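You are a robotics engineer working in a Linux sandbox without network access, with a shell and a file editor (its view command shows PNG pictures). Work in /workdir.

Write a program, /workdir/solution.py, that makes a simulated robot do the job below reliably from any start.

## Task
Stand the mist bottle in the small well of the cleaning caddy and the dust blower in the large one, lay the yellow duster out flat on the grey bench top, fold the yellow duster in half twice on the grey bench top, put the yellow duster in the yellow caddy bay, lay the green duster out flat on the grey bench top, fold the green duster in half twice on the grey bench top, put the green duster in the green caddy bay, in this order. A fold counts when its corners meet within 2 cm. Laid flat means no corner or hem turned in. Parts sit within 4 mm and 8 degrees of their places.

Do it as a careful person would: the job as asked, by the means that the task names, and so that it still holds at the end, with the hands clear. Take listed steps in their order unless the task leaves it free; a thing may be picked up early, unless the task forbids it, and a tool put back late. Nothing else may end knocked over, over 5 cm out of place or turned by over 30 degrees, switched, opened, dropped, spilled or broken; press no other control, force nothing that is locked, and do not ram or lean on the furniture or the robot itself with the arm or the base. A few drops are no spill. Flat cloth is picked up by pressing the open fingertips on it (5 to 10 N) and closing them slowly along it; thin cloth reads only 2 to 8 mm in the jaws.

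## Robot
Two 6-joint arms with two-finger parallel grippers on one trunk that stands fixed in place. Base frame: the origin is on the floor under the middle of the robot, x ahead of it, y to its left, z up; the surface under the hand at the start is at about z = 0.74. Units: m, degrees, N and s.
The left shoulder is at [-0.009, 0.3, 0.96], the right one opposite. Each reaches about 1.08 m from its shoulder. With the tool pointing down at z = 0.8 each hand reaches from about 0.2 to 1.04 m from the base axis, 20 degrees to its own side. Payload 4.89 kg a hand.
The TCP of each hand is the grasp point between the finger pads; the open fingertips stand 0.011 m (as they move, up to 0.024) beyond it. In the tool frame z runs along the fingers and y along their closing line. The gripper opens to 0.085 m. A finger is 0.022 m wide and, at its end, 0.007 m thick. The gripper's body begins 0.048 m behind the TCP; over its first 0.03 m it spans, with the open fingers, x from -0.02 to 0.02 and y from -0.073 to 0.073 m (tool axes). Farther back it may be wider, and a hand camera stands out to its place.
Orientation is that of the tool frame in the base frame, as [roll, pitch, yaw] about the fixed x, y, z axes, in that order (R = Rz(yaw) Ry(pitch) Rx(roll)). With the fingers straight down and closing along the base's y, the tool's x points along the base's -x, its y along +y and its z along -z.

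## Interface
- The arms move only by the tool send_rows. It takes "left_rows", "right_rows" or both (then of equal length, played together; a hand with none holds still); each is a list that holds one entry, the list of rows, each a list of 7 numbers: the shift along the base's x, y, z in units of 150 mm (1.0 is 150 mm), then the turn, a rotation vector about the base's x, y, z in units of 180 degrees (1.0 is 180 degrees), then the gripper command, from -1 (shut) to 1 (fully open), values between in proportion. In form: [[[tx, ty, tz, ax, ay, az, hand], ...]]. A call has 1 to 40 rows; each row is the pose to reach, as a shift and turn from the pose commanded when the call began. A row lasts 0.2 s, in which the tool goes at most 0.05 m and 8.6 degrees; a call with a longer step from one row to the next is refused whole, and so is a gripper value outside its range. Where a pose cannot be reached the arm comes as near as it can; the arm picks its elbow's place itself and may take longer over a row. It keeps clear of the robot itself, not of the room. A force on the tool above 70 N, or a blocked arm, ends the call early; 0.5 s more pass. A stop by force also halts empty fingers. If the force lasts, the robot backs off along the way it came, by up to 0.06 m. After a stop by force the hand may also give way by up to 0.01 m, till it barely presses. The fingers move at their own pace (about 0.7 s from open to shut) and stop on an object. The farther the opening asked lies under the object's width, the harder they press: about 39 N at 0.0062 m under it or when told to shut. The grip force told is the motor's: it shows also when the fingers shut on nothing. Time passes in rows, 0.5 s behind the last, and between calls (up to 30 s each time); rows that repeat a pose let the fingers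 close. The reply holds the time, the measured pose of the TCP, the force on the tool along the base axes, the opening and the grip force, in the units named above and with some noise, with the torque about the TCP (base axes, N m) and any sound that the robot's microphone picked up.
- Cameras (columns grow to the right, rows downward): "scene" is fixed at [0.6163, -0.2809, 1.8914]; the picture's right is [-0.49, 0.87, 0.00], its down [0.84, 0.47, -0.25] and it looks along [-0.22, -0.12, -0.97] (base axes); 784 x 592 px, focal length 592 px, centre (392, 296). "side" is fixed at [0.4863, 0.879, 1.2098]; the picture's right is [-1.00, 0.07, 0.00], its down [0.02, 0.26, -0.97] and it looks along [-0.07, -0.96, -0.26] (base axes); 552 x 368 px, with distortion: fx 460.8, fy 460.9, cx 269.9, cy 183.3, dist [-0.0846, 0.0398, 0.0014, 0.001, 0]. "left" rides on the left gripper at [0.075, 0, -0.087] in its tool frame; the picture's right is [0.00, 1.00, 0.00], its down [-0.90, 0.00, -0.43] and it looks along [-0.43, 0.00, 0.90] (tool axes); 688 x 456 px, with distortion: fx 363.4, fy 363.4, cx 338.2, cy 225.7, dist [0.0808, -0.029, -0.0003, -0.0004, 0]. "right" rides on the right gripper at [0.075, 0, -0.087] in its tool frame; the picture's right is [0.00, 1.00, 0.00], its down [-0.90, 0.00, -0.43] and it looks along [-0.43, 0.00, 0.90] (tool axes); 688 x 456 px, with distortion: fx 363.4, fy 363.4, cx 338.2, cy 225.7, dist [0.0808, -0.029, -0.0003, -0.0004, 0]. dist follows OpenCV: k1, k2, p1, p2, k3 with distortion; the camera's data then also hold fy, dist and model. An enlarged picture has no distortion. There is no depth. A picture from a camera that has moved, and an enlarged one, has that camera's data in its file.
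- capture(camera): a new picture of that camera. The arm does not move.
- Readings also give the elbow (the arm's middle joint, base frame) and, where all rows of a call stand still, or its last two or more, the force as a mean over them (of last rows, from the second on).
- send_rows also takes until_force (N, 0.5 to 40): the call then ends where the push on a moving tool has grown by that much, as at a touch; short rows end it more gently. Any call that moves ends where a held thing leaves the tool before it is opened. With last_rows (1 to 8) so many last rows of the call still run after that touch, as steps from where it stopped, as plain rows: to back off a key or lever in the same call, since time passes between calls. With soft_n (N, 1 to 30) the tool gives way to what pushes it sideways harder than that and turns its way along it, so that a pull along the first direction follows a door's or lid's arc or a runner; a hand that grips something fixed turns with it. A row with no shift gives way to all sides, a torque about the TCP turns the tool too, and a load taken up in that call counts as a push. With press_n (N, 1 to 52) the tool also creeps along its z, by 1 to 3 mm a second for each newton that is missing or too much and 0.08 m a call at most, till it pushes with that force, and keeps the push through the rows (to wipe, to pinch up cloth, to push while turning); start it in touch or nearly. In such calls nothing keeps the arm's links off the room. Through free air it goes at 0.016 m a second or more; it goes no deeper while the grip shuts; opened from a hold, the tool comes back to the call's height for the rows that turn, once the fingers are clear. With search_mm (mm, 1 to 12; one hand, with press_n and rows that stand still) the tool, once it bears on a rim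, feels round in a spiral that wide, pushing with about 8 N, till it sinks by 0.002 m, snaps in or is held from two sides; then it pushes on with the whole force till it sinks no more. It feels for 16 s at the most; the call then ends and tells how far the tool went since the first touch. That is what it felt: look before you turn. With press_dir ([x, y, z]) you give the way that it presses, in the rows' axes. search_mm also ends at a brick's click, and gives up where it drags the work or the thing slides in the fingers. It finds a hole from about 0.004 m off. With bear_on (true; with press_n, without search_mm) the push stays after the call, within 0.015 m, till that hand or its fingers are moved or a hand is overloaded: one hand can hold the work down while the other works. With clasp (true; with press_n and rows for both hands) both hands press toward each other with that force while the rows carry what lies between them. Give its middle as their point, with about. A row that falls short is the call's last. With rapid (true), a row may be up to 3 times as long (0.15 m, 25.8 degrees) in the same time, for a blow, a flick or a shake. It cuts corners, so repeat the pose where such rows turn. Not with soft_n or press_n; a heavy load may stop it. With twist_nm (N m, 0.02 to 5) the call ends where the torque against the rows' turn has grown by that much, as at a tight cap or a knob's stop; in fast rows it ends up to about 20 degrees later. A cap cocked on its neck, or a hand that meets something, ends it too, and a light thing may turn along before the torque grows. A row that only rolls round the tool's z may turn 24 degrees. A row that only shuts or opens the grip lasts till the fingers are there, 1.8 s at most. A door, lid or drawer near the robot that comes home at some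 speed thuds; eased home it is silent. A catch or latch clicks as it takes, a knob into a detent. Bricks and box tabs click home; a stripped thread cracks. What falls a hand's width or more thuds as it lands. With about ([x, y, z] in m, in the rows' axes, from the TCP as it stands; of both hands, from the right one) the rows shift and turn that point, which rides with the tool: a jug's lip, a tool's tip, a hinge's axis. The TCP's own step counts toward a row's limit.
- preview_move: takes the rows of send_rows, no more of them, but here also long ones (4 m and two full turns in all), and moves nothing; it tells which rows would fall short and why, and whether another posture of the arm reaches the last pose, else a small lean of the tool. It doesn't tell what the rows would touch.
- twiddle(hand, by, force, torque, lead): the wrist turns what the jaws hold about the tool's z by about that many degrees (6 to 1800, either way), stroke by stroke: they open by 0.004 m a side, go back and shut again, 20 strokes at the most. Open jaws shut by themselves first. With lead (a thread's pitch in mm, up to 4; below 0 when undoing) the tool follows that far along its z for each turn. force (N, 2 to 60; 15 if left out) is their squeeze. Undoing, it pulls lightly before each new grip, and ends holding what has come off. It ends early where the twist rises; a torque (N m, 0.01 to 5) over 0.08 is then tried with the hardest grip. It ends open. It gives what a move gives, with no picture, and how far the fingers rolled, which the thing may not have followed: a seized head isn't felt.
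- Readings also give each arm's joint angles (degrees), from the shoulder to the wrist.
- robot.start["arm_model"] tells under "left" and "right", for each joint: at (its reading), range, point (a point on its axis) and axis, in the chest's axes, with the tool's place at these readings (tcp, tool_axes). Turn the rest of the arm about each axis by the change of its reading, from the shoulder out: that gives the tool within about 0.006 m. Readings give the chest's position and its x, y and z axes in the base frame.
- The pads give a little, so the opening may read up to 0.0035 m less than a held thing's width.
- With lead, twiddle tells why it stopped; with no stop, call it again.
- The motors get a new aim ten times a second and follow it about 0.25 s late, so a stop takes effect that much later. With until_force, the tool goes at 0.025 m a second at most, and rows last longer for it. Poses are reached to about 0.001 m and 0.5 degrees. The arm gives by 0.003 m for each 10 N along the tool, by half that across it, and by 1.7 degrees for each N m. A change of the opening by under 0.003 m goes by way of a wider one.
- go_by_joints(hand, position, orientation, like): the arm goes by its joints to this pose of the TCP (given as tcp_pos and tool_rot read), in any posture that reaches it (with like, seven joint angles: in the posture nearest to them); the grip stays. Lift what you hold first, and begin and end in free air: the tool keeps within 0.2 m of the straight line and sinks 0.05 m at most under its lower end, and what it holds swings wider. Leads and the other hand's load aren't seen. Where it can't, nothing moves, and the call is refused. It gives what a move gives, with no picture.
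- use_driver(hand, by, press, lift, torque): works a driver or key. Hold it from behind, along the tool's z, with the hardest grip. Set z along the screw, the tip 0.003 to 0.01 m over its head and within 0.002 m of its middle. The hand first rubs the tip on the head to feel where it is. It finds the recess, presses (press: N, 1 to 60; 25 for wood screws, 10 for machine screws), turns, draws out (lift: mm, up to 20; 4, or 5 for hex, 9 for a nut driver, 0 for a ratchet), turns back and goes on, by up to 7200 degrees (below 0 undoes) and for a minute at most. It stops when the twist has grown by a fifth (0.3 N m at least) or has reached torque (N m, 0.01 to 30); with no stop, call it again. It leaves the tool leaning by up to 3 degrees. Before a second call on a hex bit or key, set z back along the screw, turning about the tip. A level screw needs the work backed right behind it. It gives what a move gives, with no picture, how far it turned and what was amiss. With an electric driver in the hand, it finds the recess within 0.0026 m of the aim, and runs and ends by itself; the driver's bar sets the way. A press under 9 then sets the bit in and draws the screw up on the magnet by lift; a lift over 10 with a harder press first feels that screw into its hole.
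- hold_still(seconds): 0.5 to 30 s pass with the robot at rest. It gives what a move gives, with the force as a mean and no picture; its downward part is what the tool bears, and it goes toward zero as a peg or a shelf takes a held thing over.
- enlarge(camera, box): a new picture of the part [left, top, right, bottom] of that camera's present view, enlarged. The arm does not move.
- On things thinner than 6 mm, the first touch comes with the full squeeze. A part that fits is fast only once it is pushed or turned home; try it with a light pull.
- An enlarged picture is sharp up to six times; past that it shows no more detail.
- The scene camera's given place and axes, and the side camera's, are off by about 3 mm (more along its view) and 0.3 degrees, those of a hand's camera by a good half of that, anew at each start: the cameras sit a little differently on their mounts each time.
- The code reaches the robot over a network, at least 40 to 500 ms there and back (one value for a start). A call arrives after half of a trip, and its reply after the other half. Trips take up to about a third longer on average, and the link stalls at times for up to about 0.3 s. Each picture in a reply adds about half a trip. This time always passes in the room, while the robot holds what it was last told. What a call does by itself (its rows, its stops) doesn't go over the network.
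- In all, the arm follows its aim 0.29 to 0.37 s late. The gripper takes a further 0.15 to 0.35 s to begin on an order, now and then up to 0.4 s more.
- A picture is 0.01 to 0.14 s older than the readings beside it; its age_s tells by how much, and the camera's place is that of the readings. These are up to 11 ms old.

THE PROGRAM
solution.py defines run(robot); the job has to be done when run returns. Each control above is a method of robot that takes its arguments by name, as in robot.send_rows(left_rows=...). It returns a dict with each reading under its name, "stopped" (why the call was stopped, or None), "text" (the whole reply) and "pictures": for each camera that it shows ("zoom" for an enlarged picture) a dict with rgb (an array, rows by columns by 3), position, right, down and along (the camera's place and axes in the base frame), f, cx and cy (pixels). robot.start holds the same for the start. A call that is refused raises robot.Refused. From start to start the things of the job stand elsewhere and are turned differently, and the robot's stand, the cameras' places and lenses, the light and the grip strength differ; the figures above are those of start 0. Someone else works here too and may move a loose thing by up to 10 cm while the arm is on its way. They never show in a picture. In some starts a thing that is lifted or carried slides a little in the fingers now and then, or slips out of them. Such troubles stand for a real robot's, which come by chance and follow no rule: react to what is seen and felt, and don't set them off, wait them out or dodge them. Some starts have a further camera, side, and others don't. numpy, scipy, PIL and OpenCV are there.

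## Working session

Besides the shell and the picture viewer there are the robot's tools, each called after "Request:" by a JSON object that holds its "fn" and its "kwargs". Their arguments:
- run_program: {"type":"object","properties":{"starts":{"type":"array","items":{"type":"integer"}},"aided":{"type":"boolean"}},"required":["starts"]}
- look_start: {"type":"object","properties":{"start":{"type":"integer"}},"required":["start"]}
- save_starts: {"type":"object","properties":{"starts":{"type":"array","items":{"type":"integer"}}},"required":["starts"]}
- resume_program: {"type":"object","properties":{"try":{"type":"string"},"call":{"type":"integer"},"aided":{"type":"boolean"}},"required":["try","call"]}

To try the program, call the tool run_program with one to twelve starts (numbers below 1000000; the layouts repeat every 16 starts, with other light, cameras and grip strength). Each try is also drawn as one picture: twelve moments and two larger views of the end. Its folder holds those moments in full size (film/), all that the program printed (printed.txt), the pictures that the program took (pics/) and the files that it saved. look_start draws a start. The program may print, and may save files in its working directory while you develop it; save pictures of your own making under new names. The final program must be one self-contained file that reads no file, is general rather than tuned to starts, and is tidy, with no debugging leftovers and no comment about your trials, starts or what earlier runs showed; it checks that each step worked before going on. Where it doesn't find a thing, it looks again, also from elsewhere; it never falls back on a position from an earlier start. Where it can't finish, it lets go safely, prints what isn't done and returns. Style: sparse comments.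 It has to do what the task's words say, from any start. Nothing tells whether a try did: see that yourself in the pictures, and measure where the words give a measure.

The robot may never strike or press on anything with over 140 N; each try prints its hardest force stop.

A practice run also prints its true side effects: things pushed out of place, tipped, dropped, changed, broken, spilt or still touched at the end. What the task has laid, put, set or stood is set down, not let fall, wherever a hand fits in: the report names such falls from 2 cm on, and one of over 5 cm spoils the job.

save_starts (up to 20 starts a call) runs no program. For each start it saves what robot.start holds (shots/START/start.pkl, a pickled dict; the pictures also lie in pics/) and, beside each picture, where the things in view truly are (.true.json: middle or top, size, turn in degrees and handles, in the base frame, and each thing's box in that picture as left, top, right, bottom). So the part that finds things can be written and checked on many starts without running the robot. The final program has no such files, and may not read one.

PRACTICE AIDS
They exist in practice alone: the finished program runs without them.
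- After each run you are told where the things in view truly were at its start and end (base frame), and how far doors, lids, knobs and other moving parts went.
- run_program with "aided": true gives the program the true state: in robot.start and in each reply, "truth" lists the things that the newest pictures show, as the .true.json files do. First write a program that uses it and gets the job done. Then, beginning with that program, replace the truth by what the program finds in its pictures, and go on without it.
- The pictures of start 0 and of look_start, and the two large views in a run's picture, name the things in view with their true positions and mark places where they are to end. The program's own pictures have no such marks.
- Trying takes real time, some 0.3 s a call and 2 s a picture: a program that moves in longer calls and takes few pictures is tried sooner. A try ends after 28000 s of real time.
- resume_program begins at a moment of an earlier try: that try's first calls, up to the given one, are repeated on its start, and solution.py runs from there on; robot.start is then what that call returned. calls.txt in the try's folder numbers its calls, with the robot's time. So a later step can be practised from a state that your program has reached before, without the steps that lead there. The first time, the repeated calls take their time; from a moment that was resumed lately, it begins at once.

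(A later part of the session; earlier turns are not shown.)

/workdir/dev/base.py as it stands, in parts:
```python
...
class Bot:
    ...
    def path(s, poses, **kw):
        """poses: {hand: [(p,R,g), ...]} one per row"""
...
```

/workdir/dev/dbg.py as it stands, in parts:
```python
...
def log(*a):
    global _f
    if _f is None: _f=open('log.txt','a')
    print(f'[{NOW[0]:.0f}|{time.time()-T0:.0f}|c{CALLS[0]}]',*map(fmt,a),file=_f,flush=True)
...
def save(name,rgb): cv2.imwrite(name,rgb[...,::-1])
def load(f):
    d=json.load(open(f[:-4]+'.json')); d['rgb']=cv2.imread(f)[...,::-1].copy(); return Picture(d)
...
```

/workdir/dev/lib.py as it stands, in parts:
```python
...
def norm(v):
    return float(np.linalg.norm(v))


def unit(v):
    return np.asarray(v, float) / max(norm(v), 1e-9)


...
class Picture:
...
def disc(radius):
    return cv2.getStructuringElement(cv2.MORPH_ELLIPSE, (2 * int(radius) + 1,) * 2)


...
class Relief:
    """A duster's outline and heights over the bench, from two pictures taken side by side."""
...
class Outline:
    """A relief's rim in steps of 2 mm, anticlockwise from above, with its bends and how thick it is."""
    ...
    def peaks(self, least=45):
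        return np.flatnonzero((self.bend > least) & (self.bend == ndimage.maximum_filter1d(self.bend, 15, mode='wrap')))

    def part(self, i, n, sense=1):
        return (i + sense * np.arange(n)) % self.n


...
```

View /tmp/m.png

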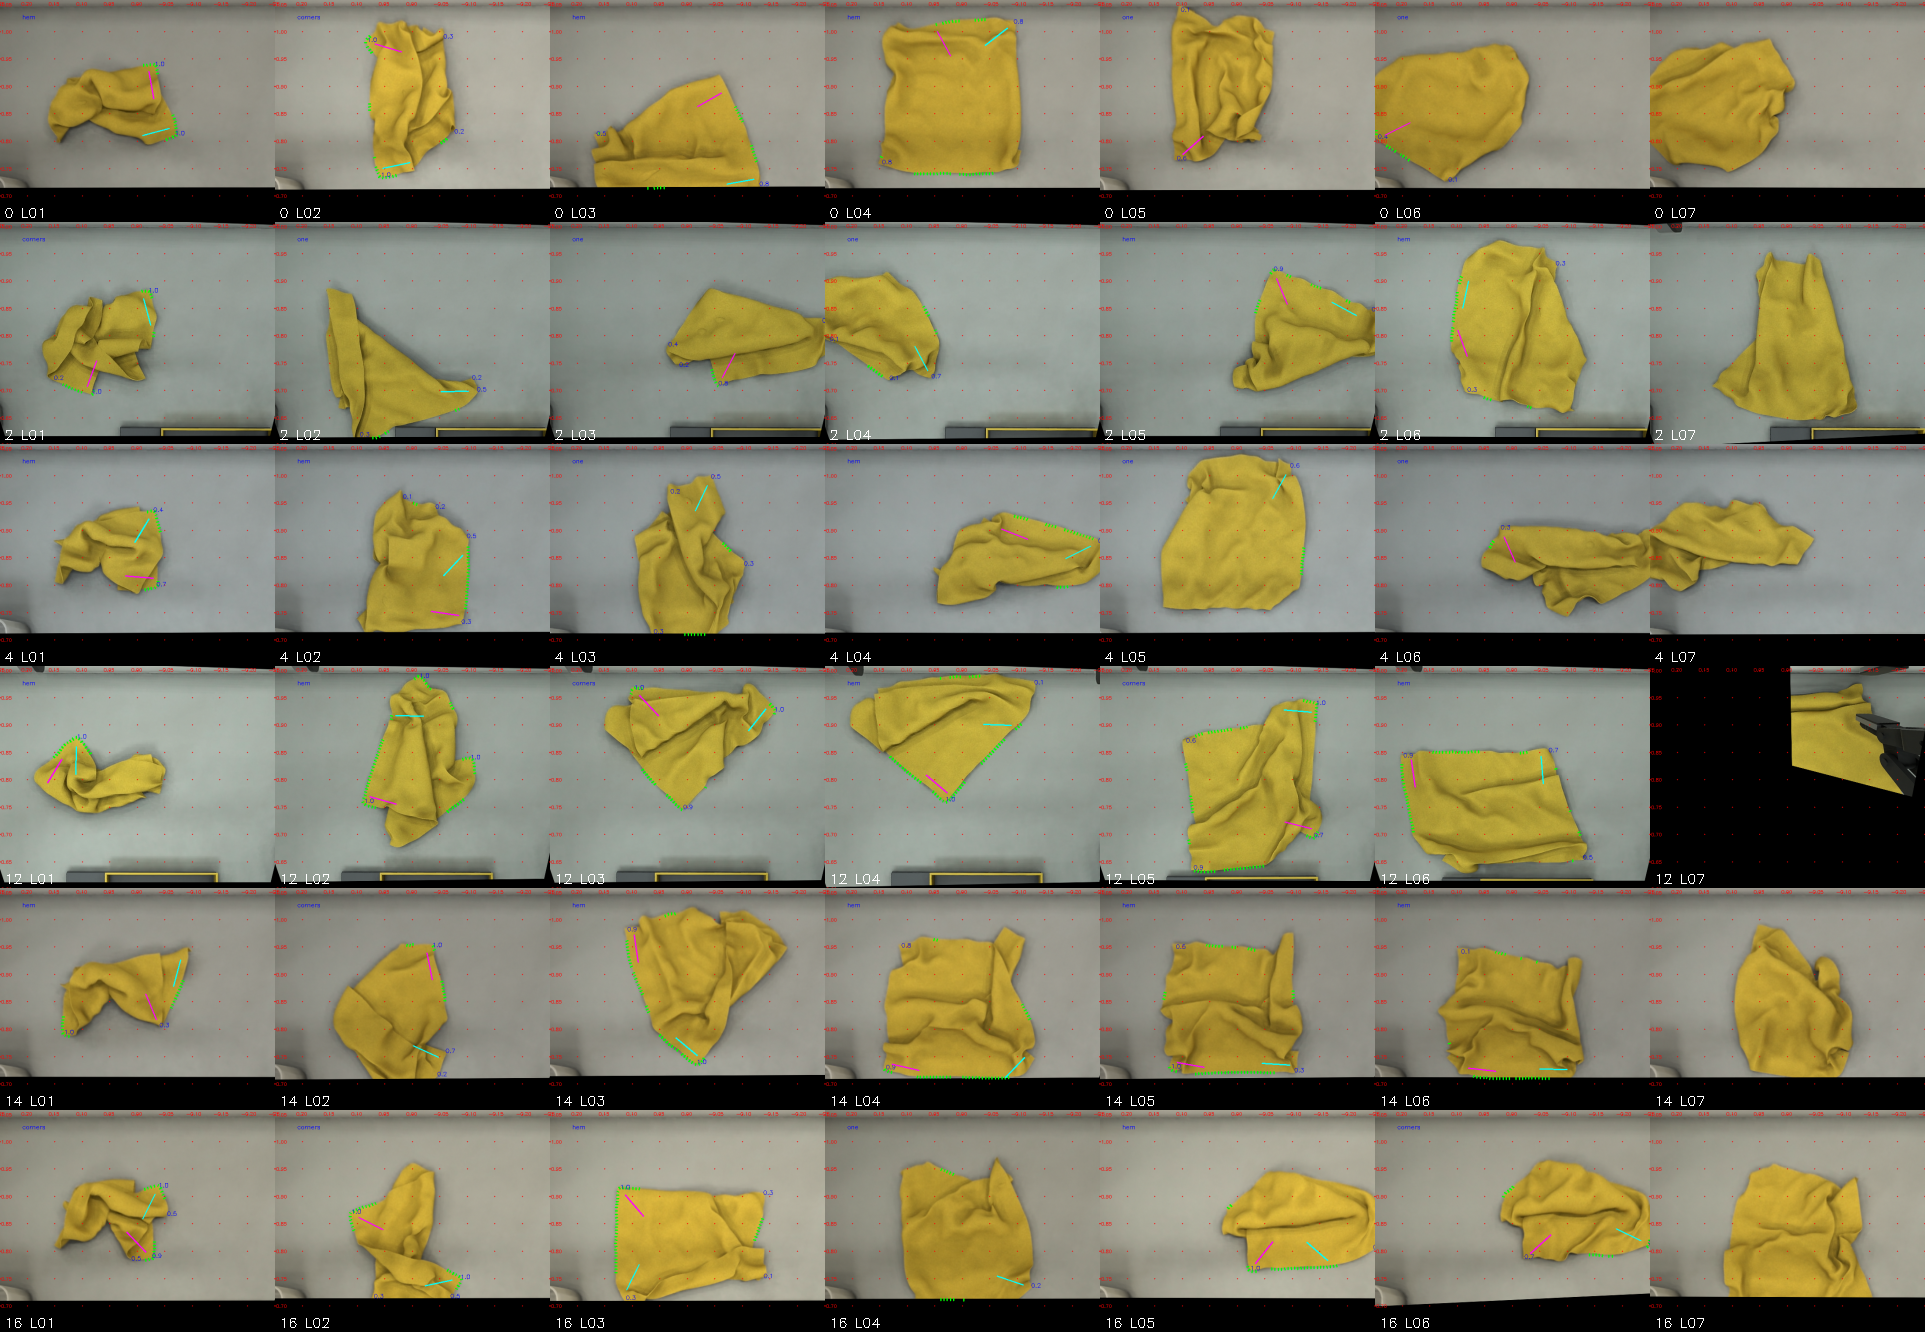

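```bash
cd /workdir; grep -h " look " runs/013_start0/log.txt | cut -c1-250; cat > dev/mkset.py <<'E'
# cache reliefs + true corners of all logged looks
import sys,glob,re; sys.path.insert(0,'/workdir/dev')
from dbg import *
os.makedirs('/tmp/set',exist_ok=True)
for d in sorted(glob.glob('/workdir/runs/*_start*')):
    if not glob.glob(d+'/L*.pkl'): continue
    for l in open(d+'/log.txt'):
        m=re.search(r'look (L\S+) .*?\(\(\((.*?)\) \((.*?)\) \((.*?)\) \((.*?)\)\)',l)
        if not m: continue
        out=f'/tmp/set/{os.path.basename(d)}_{m[1]}.pkl'
        if os.path.exists(out): continue
        a,b,grid,colour=pickle.load(open(f'{d}/{m[1]}.pkl','rb'))
        r=Relief(Picture(a),Picture(b),grid,colour)
        r.truth=np.array([[float(x) for x in m[k].split()] for k in range(2,6)])
        del r.points; r.score=r.score.astype(np.float16)
        pickle.dump(r,open(out,'wb'))
E
python3 dev/mkset.py; ls /tmp/set | wc -l; python3 - <<'E'
import sys,glob; sys.path.insert(0,'/workdir/dev')
from dbg import *
last=None
for f in sorted(glob.glob('/tmp/set/*.pkl')):
    r=pickle.load(open(f,'rb')); s=f.split('_')[1]
    if s!=last: print(); print(s,end=': ')
    last=s
    if r.sure.sum()<100: continue
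    bench=(~cv2.dilate(r.mask.astype(np.uint8),disc(30)).astype(bool))&(r.score>0.5)
    print('%.1f/%.1f'%tuple(np.percentile(r.height[r.sure],[1,5])*1000),end='  ')
E
```

```text
[26|169|c11] look L01 right area 0.02315 low 0.003512 (((0.797 0.143 0.745) (0.81 -0.072 0.745) (0.939 -0.036 0.741) (0.908 0.12 0.753)) 0.791)
[59|298|c24] look L02 right area 0.03454 low 0.005034 (((0.734 0.057 0.741) (0.816 -0.08 0.76) (0.995 -0.057 0.755) (0.981 0.082 0.741)) 0.782)
[90|412|c38] look L03 right area 0.04388 low 0.002934 (((0.709 0.147 0.758) (0.709 -0.132 0.744) (0.912 -0.06 0.755) (0.811 0.165 0.745)) 0.775)
[120|503|c51] look L04 right area 0.06603 low 0.001183 (((0.758 0.145 0.753) (0.757 -0.103 0.749) (1.017 -0.099 0.742) (1.01 0.111 0.745)) 0.766)
[152|592|c64] look L05 right area 0.04137 low 0.003724 (((0.791 -0.045 0.776) (0.997 -0.07 0.742) (1.043 0.101 0.747) (0.765 0.109 0.749)) 0.783)
[179|678|c76] look L06 right area 0.05143 low 0.001387 (((0.727 0.118 0.741) (0.832 -0.019 0.743) (0.971 0.013 0.746) (0.892 0.26 0.753)) 0.776)
[204|739|c87] look L07 right area 0.04909 low 0.003108 (((0.76 0.207 0.743) (0.906 -0.016 0.745) (0.977 0.026 0.753) (0.866 0.281 0.749)) 0.769)
70

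start0: 1.6/4.7  3.6/5.9  2.4/3.2  0.7/1.4  3.0/4.4  0.5/1.8  2.6/3.5  
start12: 1.5/3.4  -1.5/-0.8  -0.7/0.5  -0.4/0.0  -1.2/-0.5  -0.6/-0.2  -1.3/5.7  
start13: 3.7/14.5  -0.2/0.9  0.9/1.7  -2.1/-1.3  -0.6/-0.1  -2.6/-1.4  -0.3/0.5  
start14: 3.0/4.6  1.0/2.1  1.4/2.8  2.3/3.1  1.1/1.9  0.4/3.1  2.6/3.4  
start16: 0.3/1.9  0.4/1.3  -0.4/0.5  1.2/2.0  0.4/1.2  0.1/1.2  -1.1/-0.4  
start1: 2.6/3.5  2.5/3.2  -1.0/-0.6  1.1/1.6  0.4/1.3  0.2/1.1  1.9/2.7  
start2: -0.8/3.5  0.3/2.5  1.6/2.9  3.1/4.1  2.1/3.6  2.4/3.0  0.0/4.1  
start4: 2.5/5.1  2.2/2.8  -0.1/0.5  1.5/2.5  0.5/1.2  0.8/2.4  -0.2/5.5  
start6: 3.3/8.6  0.7/1.8  -1.0/-0.3  1.3/2.1  -0.5/-0.1  -1.1/0.2  -0.0/0.4  
start9: -0.1/1.6  -1.7/0.6  -2.4/-1.5  -3.7/-3.4  -3.0/-2.5  -4.2/-3.6  -3.0/-2.5  
```

```bash
cd /workdir; cat > dev/corner_t.py <<'E'
import sys,glob; sys.path.insert(0,'/workdir/dev')
from dbg import *
from scipy.optimize import minimize
def feats(o,i):
    n=o.n; f={}
    for k in (3,6,14):
        a,b=unit(o.xy[(i+k)%n]-o.xy[i]),unit(o.xy[i-k]-o.xy[i])
        f[f'a{k}']=np.degrees(np.arccos(np.clip(a@b,-1,1)))
    sides=[o.xy[o.part(i+3*s,14,s)] for s in (1,-1)]
    ways=[unit(p[-4:].mean(0)-p[:4].mean(0)) for p in sides]
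    ang=np.degrees(np.arccos(np.clip(ways[0]@ways[1],-1,1)))
    th=sorted(np.percentile(o.thick[o.part(i,22,s)],20) for s in (1,-1))
    ed=sorted(np.median(o.profile[o.part(i+2*s,20,s),0]) for s in (1,-1))
    rise=sorted(np.median((o.profile[:,3]-o.profile[:,0])[o.part(i+4*s,18,s)]) for s in (1,-1))
    wob=sorted(np.abs(cross3(p-p.mean(0),w)).max() for p,w in zip(sides,ways))
    return dict(wide=max(ang-90,0)/30,narrow=max(80-ang,0)/30,round=(f['a3']-ang)/30,a3=f['a3']/30,th0=np.log(max(th[0],.003)/.005),th1=np.log(max(th[1],.003)/.005),
      ed0=np.log(max(ed[0],.003)/.005),ed1=np.log(max(ed[1],.003)/.005),r0=np.clip(rise[0]/.002,-1,2),r1=np.clip(rise[1]/.002,-1,2),wob=min(wob[1]/.002,2),tip=np.log(max(o.thick[i],.003)/.005))
def cross3(p,w): return p[:,0]*w[1]-p[:,1]*w[0]
rows=[];Y=[];ID=[];vis=[]
for f in sorted(glob.glob('/tmp/set/*.pkl')):
    r=pickle.load(open(f,'rb'))
    if r.sure.sum()<20000: continue
    r.height+=0.003-min(np.percentile(r.height[r.sure],1),0.003)
    o=Outline(r); got=set()
    for i in o.peaks(35):
        c=o.cells[i].astype(int)
        if c[0]<4 or c[0]>r.mask.shape[1]-5 or c[1]>r.mask.shape[0]-9 or r.rgb[c[1]+6,c[0]].max()==0: continue
        d=np.linalg.norm(r.truth[:,:2]-o.xy[i][:2],axis=1)
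        rows.append(feats(o,i)); Y.append(d.min()); ID.append((f,i))
        if d.min()<0.012: got.add(d.argmin())
    vis.append(len(got))
Y=np.array(Y); print(len(Y),'hist',np.histogram(Y,[0,.004,.008,.012,.016,.02,.03,.05,1])[0],'visible',np.bincount(vis))
y=Y<0.012
def fit(keys):
    X=np.c_[np.array([[r[k] for k in keys] for r in rows]),np.ones(len(y))]
    L=lambda w:np.logaddexp(0,-(2*y-1)*(X@w)).sum()+0.3*(w[:-1]**2).sum()
    w=minimize(L,np.zeros(X.shape[1])).x; return w,1/(1+np.exp(-X@w)),L(w)
keys=[]
for _ in range(7):
    k=min((k for k in rows[0] if k not in keys),key=lambda k:fit(keys+[k])[2]); keys.append(k); w,p,L=fit(keys)
    print(keys,w.round(2),round(L,1),'prec %.2f rec %.2f'%(y[p>.5].mean(),(p[y]>.5).mean()))
tiles=[]
for j in np.argsort(-p)[:200:2]:
    r=pickle.load(open(ID[j][0],'rb')); r.height+=0.003-min(np.percentile(r.height[r.sure],1),0.003); o=Outline(r); c=o.cells[ID[j][1]]
    t=cv2.getRectSubPix(r.rgb,(110,110),tuple(map(float,c))); cv2.putText(t,'%.2f %d'%(p[j],Y[j]*1000),(2,12),0,.42,(0,90,0) if y[j] else (255,0,0),1); tiles.append(t)
save('/tmp/m.png',np.vstack([np.hstack(tiles[i:i+14]) for i in range(0,98,14)]))
E
python3 dev/corner_t.py
```

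```text
442 hist [ 89  89  22   8  11  29  58 136] visible [ 0  4 21 22 22]
['wide'] [-1.95  1.51] 199.1 prec 0.76 rec 0.82
['wide', 'wob'] [-1.77 -1.08  2.53] 183.5 prec 0.77 rec 0.82
['wide', 'wob', 'th1'] [-1.64 -0.8  -0.88  3.16] 176.6 prec 0.78 rec 0.81
['wide', 'wob', 'th1', 'a3'] [-1.47 -0.85 -0.82 -0.46  5.  ] 173.1 prec 0.80 rec 0.81
['wide', 'wob', 'th1', 'a3', 'ed1'] [-1.48 -0.82 -0.69 -0.46 -0.2   5.09] 173.0 prec 0.80 rec 0.81
['wide', 'wob', 'th1', 'a3', 'ed1', 'narrow'] [-1.44 -0.83 -0.69 -0.46 -0.24  0.25  5.08] 172.8 prec 0.80 rec 0.80
['wide', 'wob', 'th1', 'a3', 'ed1', 'narrow', 'r1'] [-1.44 -0.82 -0.6  -0.45 -0.29  0.27 -0.09  5.14] 172.7 prec 0.78 rec 0.80
```

View /tmp/m.png

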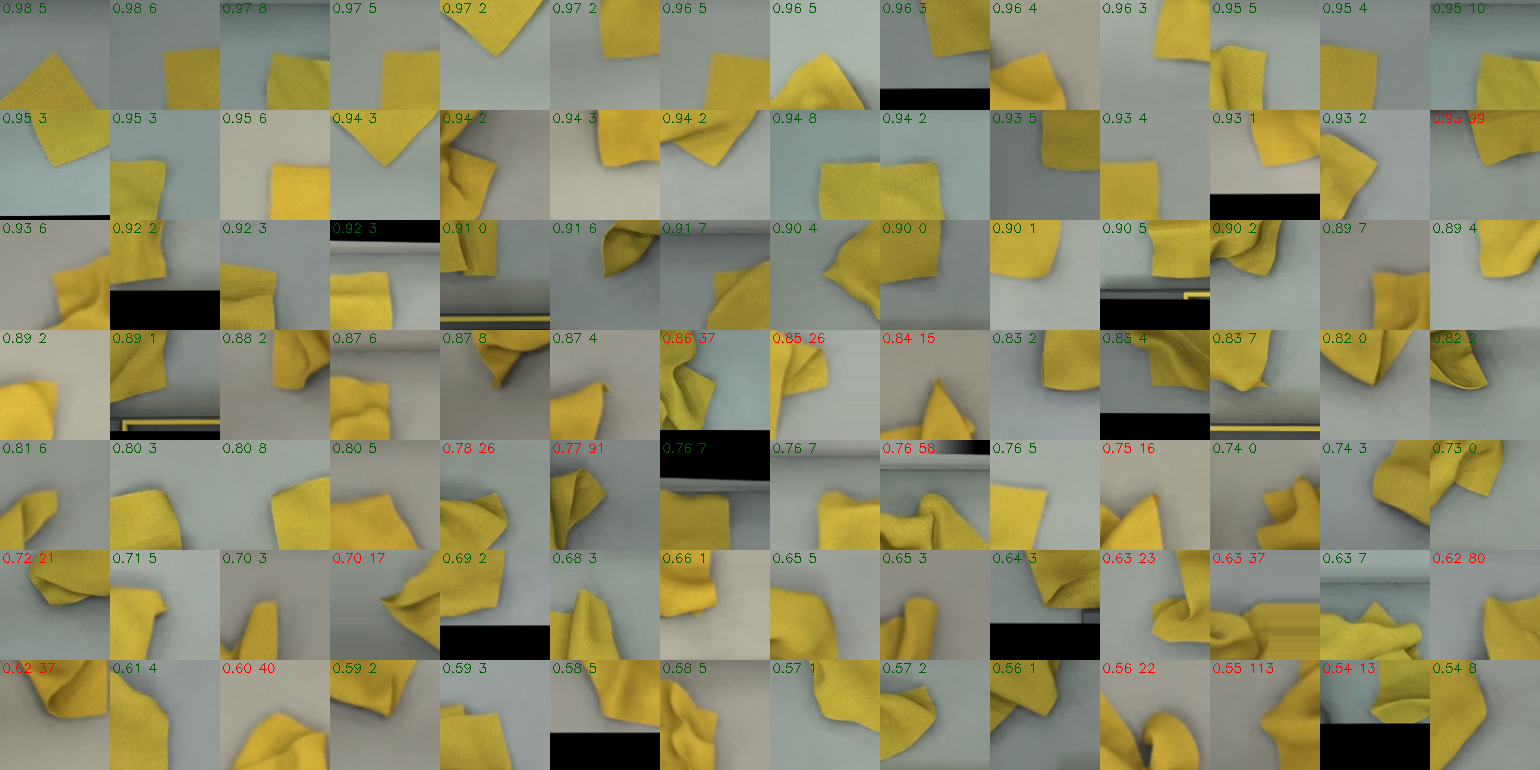

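```bash
cd /workdir; python3 - <<'E'
import sys,glob; sys.path.insert(0,'/workdir/dev')
from dbg import *
for f in sorted(glob.glob('/tmp/set/*.pkl')):
    r=pickle.load(open(f,'rb')); t=r.truth
    s=np.linalg.norm(t-np.roll(t,1,0),axis=1)
    if s.min()>0.23:
        r.height+=0.003-min(np.percentile(r.height[r.sure],1),0.003); o=Outline(r)
        print(f[9:],s.round(3),'err',[round(1000*np.linalg.norm(o.xy[:,:2]-c[:2],axis=1).min()) for c in t])
E
grep -h -E "taut|STOP|SLIP|note" runs/013_start{1,9,13}/log.txt | cut -c1-200 | head -50
```

```text
013_start12_L05.pkl [0.239 0.231 0.248 0.252] err [5, 0, 4, 9]
013_start13_L04.pkl [0.263 0.269 0.265 0.282] err [3, 2, 4, 6]
013_start13_L05.pkl [0.264 0.261 0.269 0.283] err [14, 4, 6, 3]
013_start13_L06.pkl [0.291 0.279 0.231 0.274] err [16, 4, 5, 8]
013_start13_L07.pkl [0.278 0.236 0.269 0.274] err [2, 5, 7, 10]
013_start1_L04.pkl [0.291 0.262 0.265 0.292] err [4, 0, 4, 6]
013_start1_L06.pkl [0.28  0.29  0.259 0.277] err [4, 1, 6, 7]
013_start1_L07.pkl [0.275 0.29  0.273 0.272] err [4, 1, 7, 7]
013_start9_L04.pkl [0.273 0.276 0.266 0.282] err [7, 9, 2, 9]
013_start9_L05.pkl [0.293 0.242 0.267 0.291] err [10, 5, 11, 5]
013_start9_L06.pkl [0.293 0.242 0.267 0.291] err [5, 3, 9, 5]
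[45|242|c19] taut 0.07151 -0.4 0.0032 0.0023
[72|326|c31]    note: left hand out of reach, approached as far as the arm can: row 1 (row 1: the arm would meet the other arm; short by 0.006 m and 0.0 degrees)
[76|346|c33] taut 0.1628 -0.25 0.0029 0.003
[170|636|c82] taut 0.2435 2.05 0.0026 0.0022
[210|735|c103]    note: stops so far: 1, the hardest at 82 N
[210|735|c103]    note: stopped in row 8 (right hand): the force on the tool passed its limit at 82 N (the readings are from after the stop); the commanded pose is now the measured one
[213|740|c104]    note: stops so far: 1, the hardest at 82 N
[215|743|c106]    note: stops so far: 1, the hardest at 82 N
[48|272|c19] taut 0.06894 2.8 0.0031 0.0033
[77|381|c32] taut 0.2494 1.9 0.0021 0.0041
[103|466|c44] taut 0.2489 2.4 0.0024 0.0024
[152|622|c70]    note: left hand out of reach, approached as far as the arm can: row 8 (row 8: the arm would meet the other arm; short by 0.035 m and 2.0 degrees)
[152|622|c70]    note: right hand out of reach, approached as far as the arm can: row 8 (row 8: the arm would meet the other arm; short by 0.021 m and 1.0 degrees)
[152|622|c70] SLIP out of reach left [0.8853, 0.1548, 0.8709] [-180.0, 17.2, 175.4] F[0.1, -0.2, -0.3] w=0.0571 ff=0.0 right [0.7365, 0.1047, 0.9076] [178.2, 14.3, 177.8] F[-0.8, -0.4, 0.2] w=0.0574 f
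[63|280|c25] SLIP empty left [0.8449, 0.0074, 0.7668] [179.8, 32.0, 94.3] F[-1.4, -0.3, 7.9] w=0.0024 ff=44.2 right [0.835, -0.0544, 0.7655] [179.9, 0.0, 146.5] F[-0.5, -1.7, 7.4] w=0.0001 ff=30.9
[88|347|c36] taut 0.2019 2.25 0.0025 0.0019
[190|728|c85] taut 0.1817 2.4 0.0021 0.0025
```

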